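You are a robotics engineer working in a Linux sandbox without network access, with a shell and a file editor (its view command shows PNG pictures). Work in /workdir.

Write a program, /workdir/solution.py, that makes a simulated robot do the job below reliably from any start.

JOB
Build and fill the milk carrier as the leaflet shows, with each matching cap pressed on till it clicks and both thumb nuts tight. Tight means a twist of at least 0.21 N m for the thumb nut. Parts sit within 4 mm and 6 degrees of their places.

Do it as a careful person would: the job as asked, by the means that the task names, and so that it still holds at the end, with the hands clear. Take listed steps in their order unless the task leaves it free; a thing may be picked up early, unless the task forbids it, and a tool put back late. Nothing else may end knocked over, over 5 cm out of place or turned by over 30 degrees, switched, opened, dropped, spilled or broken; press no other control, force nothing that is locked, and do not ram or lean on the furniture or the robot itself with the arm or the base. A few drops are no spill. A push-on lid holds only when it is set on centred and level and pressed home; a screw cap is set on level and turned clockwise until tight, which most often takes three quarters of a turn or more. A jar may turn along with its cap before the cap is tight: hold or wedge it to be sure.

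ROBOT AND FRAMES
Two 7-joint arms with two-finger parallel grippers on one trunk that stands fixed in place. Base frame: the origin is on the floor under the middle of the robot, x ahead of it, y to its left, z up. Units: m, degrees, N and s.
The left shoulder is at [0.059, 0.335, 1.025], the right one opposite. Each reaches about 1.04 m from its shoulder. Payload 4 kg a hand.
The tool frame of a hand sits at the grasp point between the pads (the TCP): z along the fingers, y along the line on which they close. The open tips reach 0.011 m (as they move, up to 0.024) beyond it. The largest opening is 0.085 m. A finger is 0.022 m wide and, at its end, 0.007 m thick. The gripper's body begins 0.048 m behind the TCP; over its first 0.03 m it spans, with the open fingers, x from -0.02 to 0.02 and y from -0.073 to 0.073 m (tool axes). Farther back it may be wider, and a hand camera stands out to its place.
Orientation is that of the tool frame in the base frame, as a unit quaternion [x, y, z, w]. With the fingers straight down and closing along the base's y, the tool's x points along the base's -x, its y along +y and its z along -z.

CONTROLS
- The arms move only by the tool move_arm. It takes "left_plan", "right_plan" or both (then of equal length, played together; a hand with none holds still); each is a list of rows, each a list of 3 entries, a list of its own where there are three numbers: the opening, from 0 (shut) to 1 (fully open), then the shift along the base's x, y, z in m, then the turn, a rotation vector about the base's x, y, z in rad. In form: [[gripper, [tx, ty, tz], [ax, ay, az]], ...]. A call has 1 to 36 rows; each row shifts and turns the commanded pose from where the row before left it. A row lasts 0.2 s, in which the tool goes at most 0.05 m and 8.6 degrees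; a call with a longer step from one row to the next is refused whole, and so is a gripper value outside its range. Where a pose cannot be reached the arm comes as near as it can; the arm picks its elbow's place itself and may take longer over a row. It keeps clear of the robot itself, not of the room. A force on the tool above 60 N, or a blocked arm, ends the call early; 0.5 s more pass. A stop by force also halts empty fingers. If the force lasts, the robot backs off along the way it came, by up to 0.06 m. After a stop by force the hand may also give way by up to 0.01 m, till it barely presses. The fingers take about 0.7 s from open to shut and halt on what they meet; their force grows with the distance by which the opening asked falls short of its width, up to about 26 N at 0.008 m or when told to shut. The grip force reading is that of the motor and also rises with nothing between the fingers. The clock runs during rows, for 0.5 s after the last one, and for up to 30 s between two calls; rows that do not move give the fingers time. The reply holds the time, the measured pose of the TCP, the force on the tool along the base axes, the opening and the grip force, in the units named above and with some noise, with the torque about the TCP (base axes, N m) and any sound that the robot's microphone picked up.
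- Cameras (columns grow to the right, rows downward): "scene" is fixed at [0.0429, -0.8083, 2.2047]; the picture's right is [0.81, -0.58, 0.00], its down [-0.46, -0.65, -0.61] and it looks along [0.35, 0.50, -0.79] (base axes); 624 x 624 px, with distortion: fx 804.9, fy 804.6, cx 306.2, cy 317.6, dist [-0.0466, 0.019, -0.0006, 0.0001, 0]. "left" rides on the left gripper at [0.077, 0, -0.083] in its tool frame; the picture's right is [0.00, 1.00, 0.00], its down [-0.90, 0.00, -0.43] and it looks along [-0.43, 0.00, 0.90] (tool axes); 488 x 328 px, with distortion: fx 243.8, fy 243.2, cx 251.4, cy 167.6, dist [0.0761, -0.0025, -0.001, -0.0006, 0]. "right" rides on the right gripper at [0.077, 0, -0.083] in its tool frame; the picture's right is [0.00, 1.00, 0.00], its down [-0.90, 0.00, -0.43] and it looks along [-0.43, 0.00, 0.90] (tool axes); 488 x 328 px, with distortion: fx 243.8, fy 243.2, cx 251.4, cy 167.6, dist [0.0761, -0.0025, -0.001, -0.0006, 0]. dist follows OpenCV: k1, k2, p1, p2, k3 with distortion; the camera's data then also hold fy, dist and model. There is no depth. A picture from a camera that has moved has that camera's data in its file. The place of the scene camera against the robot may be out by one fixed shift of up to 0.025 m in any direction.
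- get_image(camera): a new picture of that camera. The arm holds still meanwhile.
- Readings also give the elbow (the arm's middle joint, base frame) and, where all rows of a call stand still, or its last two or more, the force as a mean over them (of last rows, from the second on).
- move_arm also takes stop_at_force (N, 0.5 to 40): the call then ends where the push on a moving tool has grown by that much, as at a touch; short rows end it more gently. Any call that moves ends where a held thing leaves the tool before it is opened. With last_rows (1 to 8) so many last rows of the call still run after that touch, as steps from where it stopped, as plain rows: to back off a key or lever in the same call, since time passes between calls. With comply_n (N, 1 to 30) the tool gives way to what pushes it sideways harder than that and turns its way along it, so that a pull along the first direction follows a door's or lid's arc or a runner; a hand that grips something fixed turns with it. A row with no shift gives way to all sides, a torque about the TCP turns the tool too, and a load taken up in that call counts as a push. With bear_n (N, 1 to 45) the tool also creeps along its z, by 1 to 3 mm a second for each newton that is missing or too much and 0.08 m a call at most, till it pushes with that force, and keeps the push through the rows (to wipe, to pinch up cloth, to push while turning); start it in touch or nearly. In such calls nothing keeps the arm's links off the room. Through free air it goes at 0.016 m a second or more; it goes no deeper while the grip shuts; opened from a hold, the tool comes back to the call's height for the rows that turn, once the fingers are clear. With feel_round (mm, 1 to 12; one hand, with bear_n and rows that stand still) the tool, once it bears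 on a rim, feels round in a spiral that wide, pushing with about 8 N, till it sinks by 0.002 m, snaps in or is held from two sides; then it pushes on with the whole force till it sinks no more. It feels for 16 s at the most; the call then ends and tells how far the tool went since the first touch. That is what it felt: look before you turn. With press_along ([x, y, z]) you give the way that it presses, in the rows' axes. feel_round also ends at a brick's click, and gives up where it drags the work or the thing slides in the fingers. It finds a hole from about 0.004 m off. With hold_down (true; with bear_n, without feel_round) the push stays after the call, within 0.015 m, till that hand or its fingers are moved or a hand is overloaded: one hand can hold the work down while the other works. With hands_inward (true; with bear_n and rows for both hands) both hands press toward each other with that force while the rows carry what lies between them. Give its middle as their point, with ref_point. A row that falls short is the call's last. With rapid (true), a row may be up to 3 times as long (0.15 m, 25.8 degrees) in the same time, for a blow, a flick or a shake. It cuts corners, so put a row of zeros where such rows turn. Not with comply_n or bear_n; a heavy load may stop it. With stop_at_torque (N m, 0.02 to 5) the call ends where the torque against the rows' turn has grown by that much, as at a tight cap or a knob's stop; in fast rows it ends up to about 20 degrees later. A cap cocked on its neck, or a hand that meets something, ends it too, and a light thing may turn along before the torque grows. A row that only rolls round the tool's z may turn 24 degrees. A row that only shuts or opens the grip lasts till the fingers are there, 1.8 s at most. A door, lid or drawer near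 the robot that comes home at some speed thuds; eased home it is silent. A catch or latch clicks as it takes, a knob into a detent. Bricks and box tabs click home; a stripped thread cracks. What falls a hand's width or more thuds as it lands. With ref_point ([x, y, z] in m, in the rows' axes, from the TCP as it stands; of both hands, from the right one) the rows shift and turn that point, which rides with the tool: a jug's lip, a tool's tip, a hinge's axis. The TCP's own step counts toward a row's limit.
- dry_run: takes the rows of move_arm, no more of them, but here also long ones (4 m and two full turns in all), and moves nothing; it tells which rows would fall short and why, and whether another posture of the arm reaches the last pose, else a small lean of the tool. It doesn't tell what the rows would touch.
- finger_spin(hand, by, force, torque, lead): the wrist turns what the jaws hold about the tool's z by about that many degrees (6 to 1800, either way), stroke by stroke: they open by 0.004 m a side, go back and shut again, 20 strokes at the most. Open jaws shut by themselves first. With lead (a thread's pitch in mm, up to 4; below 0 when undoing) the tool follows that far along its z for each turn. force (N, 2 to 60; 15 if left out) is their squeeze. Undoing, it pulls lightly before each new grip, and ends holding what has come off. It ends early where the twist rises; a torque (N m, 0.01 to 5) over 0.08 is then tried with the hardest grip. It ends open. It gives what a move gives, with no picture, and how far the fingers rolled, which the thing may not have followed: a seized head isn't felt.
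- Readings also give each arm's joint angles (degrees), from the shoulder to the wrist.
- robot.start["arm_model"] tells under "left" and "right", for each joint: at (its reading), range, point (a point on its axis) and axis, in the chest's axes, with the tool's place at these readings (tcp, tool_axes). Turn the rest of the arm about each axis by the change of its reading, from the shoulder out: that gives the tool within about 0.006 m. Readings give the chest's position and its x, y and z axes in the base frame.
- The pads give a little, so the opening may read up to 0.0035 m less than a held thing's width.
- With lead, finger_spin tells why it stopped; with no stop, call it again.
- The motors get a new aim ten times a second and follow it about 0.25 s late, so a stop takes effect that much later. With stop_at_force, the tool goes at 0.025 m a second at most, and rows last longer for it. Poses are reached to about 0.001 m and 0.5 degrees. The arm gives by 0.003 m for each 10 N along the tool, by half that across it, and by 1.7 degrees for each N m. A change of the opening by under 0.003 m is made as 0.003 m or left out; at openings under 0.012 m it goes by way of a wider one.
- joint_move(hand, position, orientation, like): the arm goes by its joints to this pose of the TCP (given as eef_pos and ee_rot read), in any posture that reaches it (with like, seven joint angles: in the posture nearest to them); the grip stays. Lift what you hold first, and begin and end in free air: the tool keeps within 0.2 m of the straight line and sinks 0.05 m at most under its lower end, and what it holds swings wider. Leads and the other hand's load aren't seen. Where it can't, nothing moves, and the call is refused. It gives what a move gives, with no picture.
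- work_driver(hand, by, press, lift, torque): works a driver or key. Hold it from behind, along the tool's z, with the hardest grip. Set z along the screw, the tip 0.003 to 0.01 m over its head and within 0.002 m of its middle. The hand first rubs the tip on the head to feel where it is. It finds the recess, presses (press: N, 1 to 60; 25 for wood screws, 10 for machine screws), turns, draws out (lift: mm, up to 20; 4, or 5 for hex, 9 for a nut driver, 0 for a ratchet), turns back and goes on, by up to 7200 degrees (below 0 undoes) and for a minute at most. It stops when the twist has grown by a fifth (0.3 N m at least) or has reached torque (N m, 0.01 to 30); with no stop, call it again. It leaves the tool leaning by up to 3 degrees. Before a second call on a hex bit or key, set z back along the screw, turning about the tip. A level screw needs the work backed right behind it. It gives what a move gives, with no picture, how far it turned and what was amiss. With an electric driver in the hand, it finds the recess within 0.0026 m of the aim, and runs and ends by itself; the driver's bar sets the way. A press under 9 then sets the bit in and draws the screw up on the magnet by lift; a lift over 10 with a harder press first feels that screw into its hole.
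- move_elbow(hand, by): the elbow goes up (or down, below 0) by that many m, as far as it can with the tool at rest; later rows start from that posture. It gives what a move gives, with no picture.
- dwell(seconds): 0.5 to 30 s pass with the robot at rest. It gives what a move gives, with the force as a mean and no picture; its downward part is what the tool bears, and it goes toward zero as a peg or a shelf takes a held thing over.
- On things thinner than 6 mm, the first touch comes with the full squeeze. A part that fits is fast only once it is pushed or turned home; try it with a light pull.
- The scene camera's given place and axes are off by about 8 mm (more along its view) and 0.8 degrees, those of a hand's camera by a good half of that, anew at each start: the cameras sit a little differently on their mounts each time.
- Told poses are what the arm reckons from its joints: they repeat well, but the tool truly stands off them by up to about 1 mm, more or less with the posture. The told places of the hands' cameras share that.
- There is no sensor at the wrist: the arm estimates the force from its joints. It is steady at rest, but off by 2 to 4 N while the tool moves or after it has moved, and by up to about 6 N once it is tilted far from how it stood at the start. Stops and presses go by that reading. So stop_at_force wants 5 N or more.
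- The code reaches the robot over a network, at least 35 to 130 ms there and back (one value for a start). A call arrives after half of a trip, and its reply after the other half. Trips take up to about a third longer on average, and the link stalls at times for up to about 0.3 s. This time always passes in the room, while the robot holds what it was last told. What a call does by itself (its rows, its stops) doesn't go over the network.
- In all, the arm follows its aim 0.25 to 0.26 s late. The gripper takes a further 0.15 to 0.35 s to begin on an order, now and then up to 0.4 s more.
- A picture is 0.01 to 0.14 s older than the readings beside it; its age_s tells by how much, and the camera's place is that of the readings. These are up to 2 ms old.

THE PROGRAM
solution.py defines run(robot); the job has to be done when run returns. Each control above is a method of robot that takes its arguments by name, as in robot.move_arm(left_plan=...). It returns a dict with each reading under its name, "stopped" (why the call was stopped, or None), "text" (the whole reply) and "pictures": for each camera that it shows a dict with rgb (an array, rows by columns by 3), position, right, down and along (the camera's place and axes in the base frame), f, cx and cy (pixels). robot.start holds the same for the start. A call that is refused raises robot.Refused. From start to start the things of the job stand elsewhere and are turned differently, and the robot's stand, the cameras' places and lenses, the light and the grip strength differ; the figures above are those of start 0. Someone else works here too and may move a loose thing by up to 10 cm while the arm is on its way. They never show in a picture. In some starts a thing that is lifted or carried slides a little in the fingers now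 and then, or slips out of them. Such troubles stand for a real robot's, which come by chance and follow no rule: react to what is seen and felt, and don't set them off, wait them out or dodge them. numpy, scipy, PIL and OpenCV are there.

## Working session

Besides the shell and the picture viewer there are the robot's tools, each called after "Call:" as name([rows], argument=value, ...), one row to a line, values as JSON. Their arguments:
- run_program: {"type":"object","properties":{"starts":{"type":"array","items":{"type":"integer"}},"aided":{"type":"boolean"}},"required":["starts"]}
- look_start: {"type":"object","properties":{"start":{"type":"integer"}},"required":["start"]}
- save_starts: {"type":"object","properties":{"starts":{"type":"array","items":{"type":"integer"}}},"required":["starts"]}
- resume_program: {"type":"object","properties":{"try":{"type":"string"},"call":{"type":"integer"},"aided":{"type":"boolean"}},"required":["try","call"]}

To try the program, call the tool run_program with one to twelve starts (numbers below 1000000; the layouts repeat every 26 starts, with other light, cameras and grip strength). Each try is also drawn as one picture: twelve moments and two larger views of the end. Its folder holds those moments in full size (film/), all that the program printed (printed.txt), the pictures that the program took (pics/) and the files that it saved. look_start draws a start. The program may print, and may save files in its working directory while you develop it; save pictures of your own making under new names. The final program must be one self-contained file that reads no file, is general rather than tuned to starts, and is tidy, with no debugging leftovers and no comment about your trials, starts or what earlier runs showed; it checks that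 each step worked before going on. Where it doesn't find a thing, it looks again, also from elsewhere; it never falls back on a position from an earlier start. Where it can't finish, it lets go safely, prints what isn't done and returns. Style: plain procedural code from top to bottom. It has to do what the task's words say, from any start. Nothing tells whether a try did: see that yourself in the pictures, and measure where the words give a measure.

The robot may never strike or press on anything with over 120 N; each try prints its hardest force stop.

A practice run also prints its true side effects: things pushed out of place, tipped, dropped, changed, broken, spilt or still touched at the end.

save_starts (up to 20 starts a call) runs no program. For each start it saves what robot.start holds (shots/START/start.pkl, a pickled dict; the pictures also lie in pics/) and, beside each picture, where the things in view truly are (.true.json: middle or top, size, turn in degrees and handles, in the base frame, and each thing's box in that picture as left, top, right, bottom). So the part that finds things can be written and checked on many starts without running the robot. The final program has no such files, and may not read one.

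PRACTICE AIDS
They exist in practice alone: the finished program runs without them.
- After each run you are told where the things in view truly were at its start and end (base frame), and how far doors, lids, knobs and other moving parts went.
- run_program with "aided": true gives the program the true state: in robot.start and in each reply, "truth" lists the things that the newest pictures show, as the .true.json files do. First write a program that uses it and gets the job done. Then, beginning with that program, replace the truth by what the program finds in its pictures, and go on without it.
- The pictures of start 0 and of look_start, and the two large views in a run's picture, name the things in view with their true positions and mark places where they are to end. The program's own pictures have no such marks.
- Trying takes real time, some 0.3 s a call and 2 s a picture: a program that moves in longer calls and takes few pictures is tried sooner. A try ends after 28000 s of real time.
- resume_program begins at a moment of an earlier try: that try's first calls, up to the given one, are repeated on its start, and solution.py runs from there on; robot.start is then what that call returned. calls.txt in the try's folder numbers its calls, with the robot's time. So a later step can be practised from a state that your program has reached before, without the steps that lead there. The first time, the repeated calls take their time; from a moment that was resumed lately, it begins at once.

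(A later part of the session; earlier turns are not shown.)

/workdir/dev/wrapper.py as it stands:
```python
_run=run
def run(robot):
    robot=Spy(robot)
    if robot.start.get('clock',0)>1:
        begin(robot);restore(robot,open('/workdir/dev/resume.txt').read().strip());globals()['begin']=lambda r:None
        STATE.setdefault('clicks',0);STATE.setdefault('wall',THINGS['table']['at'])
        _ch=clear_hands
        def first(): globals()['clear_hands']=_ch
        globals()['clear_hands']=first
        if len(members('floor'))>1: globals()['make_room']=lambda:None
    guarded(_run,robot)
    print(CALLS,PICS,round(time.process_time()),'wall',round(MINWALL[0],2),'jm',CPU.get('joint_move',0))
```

View /tmp/m.png

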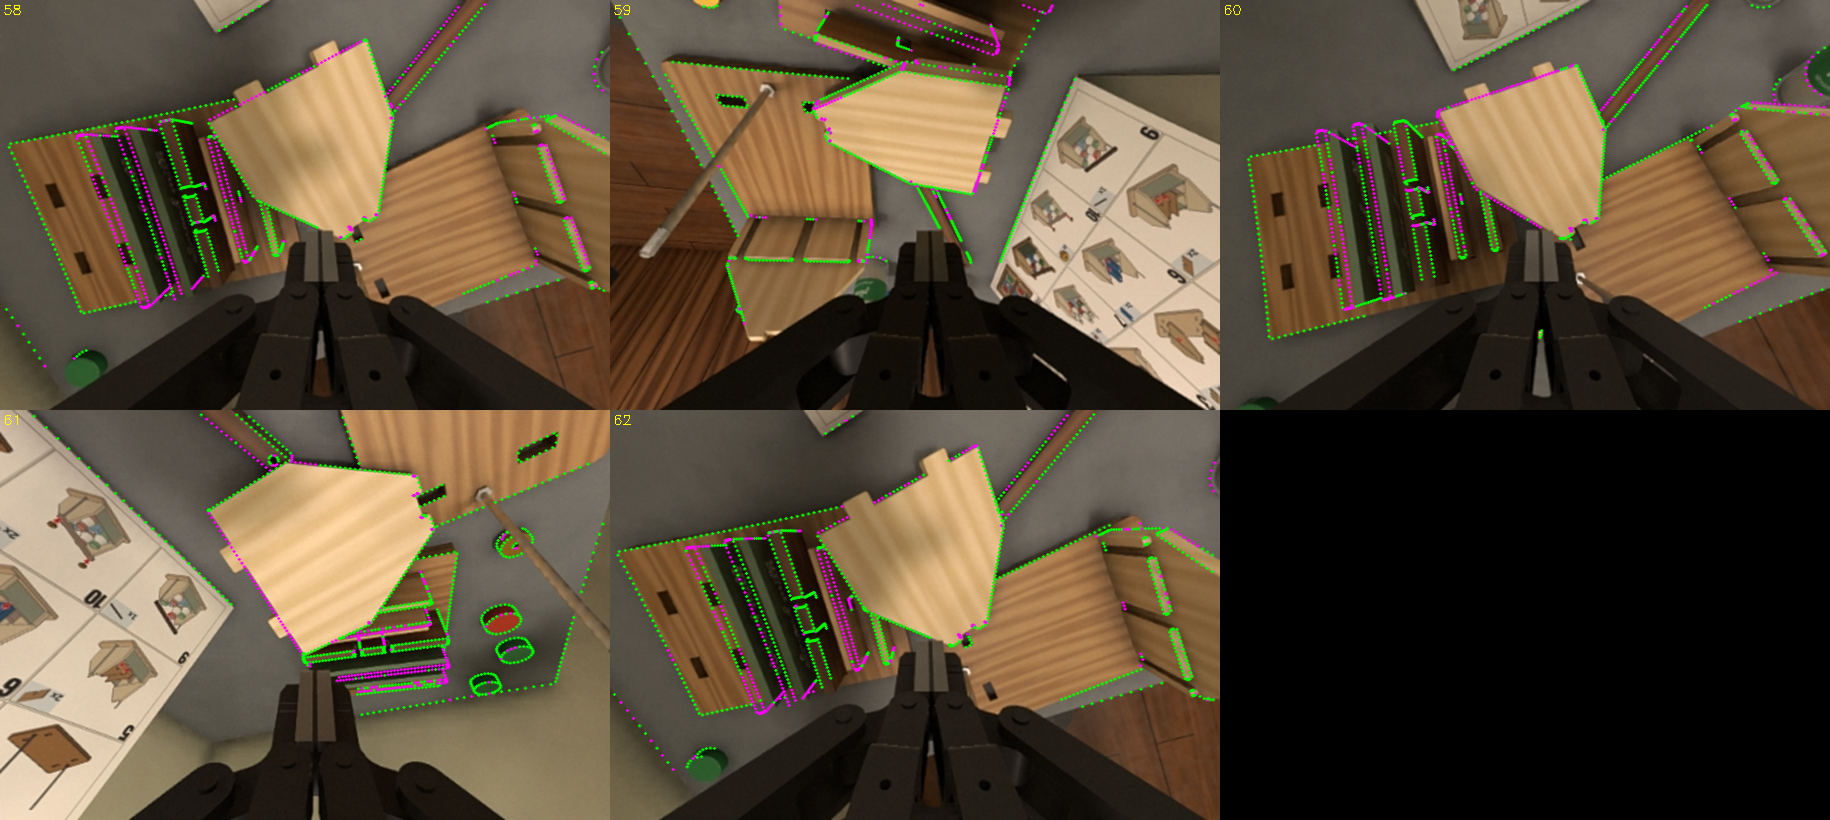

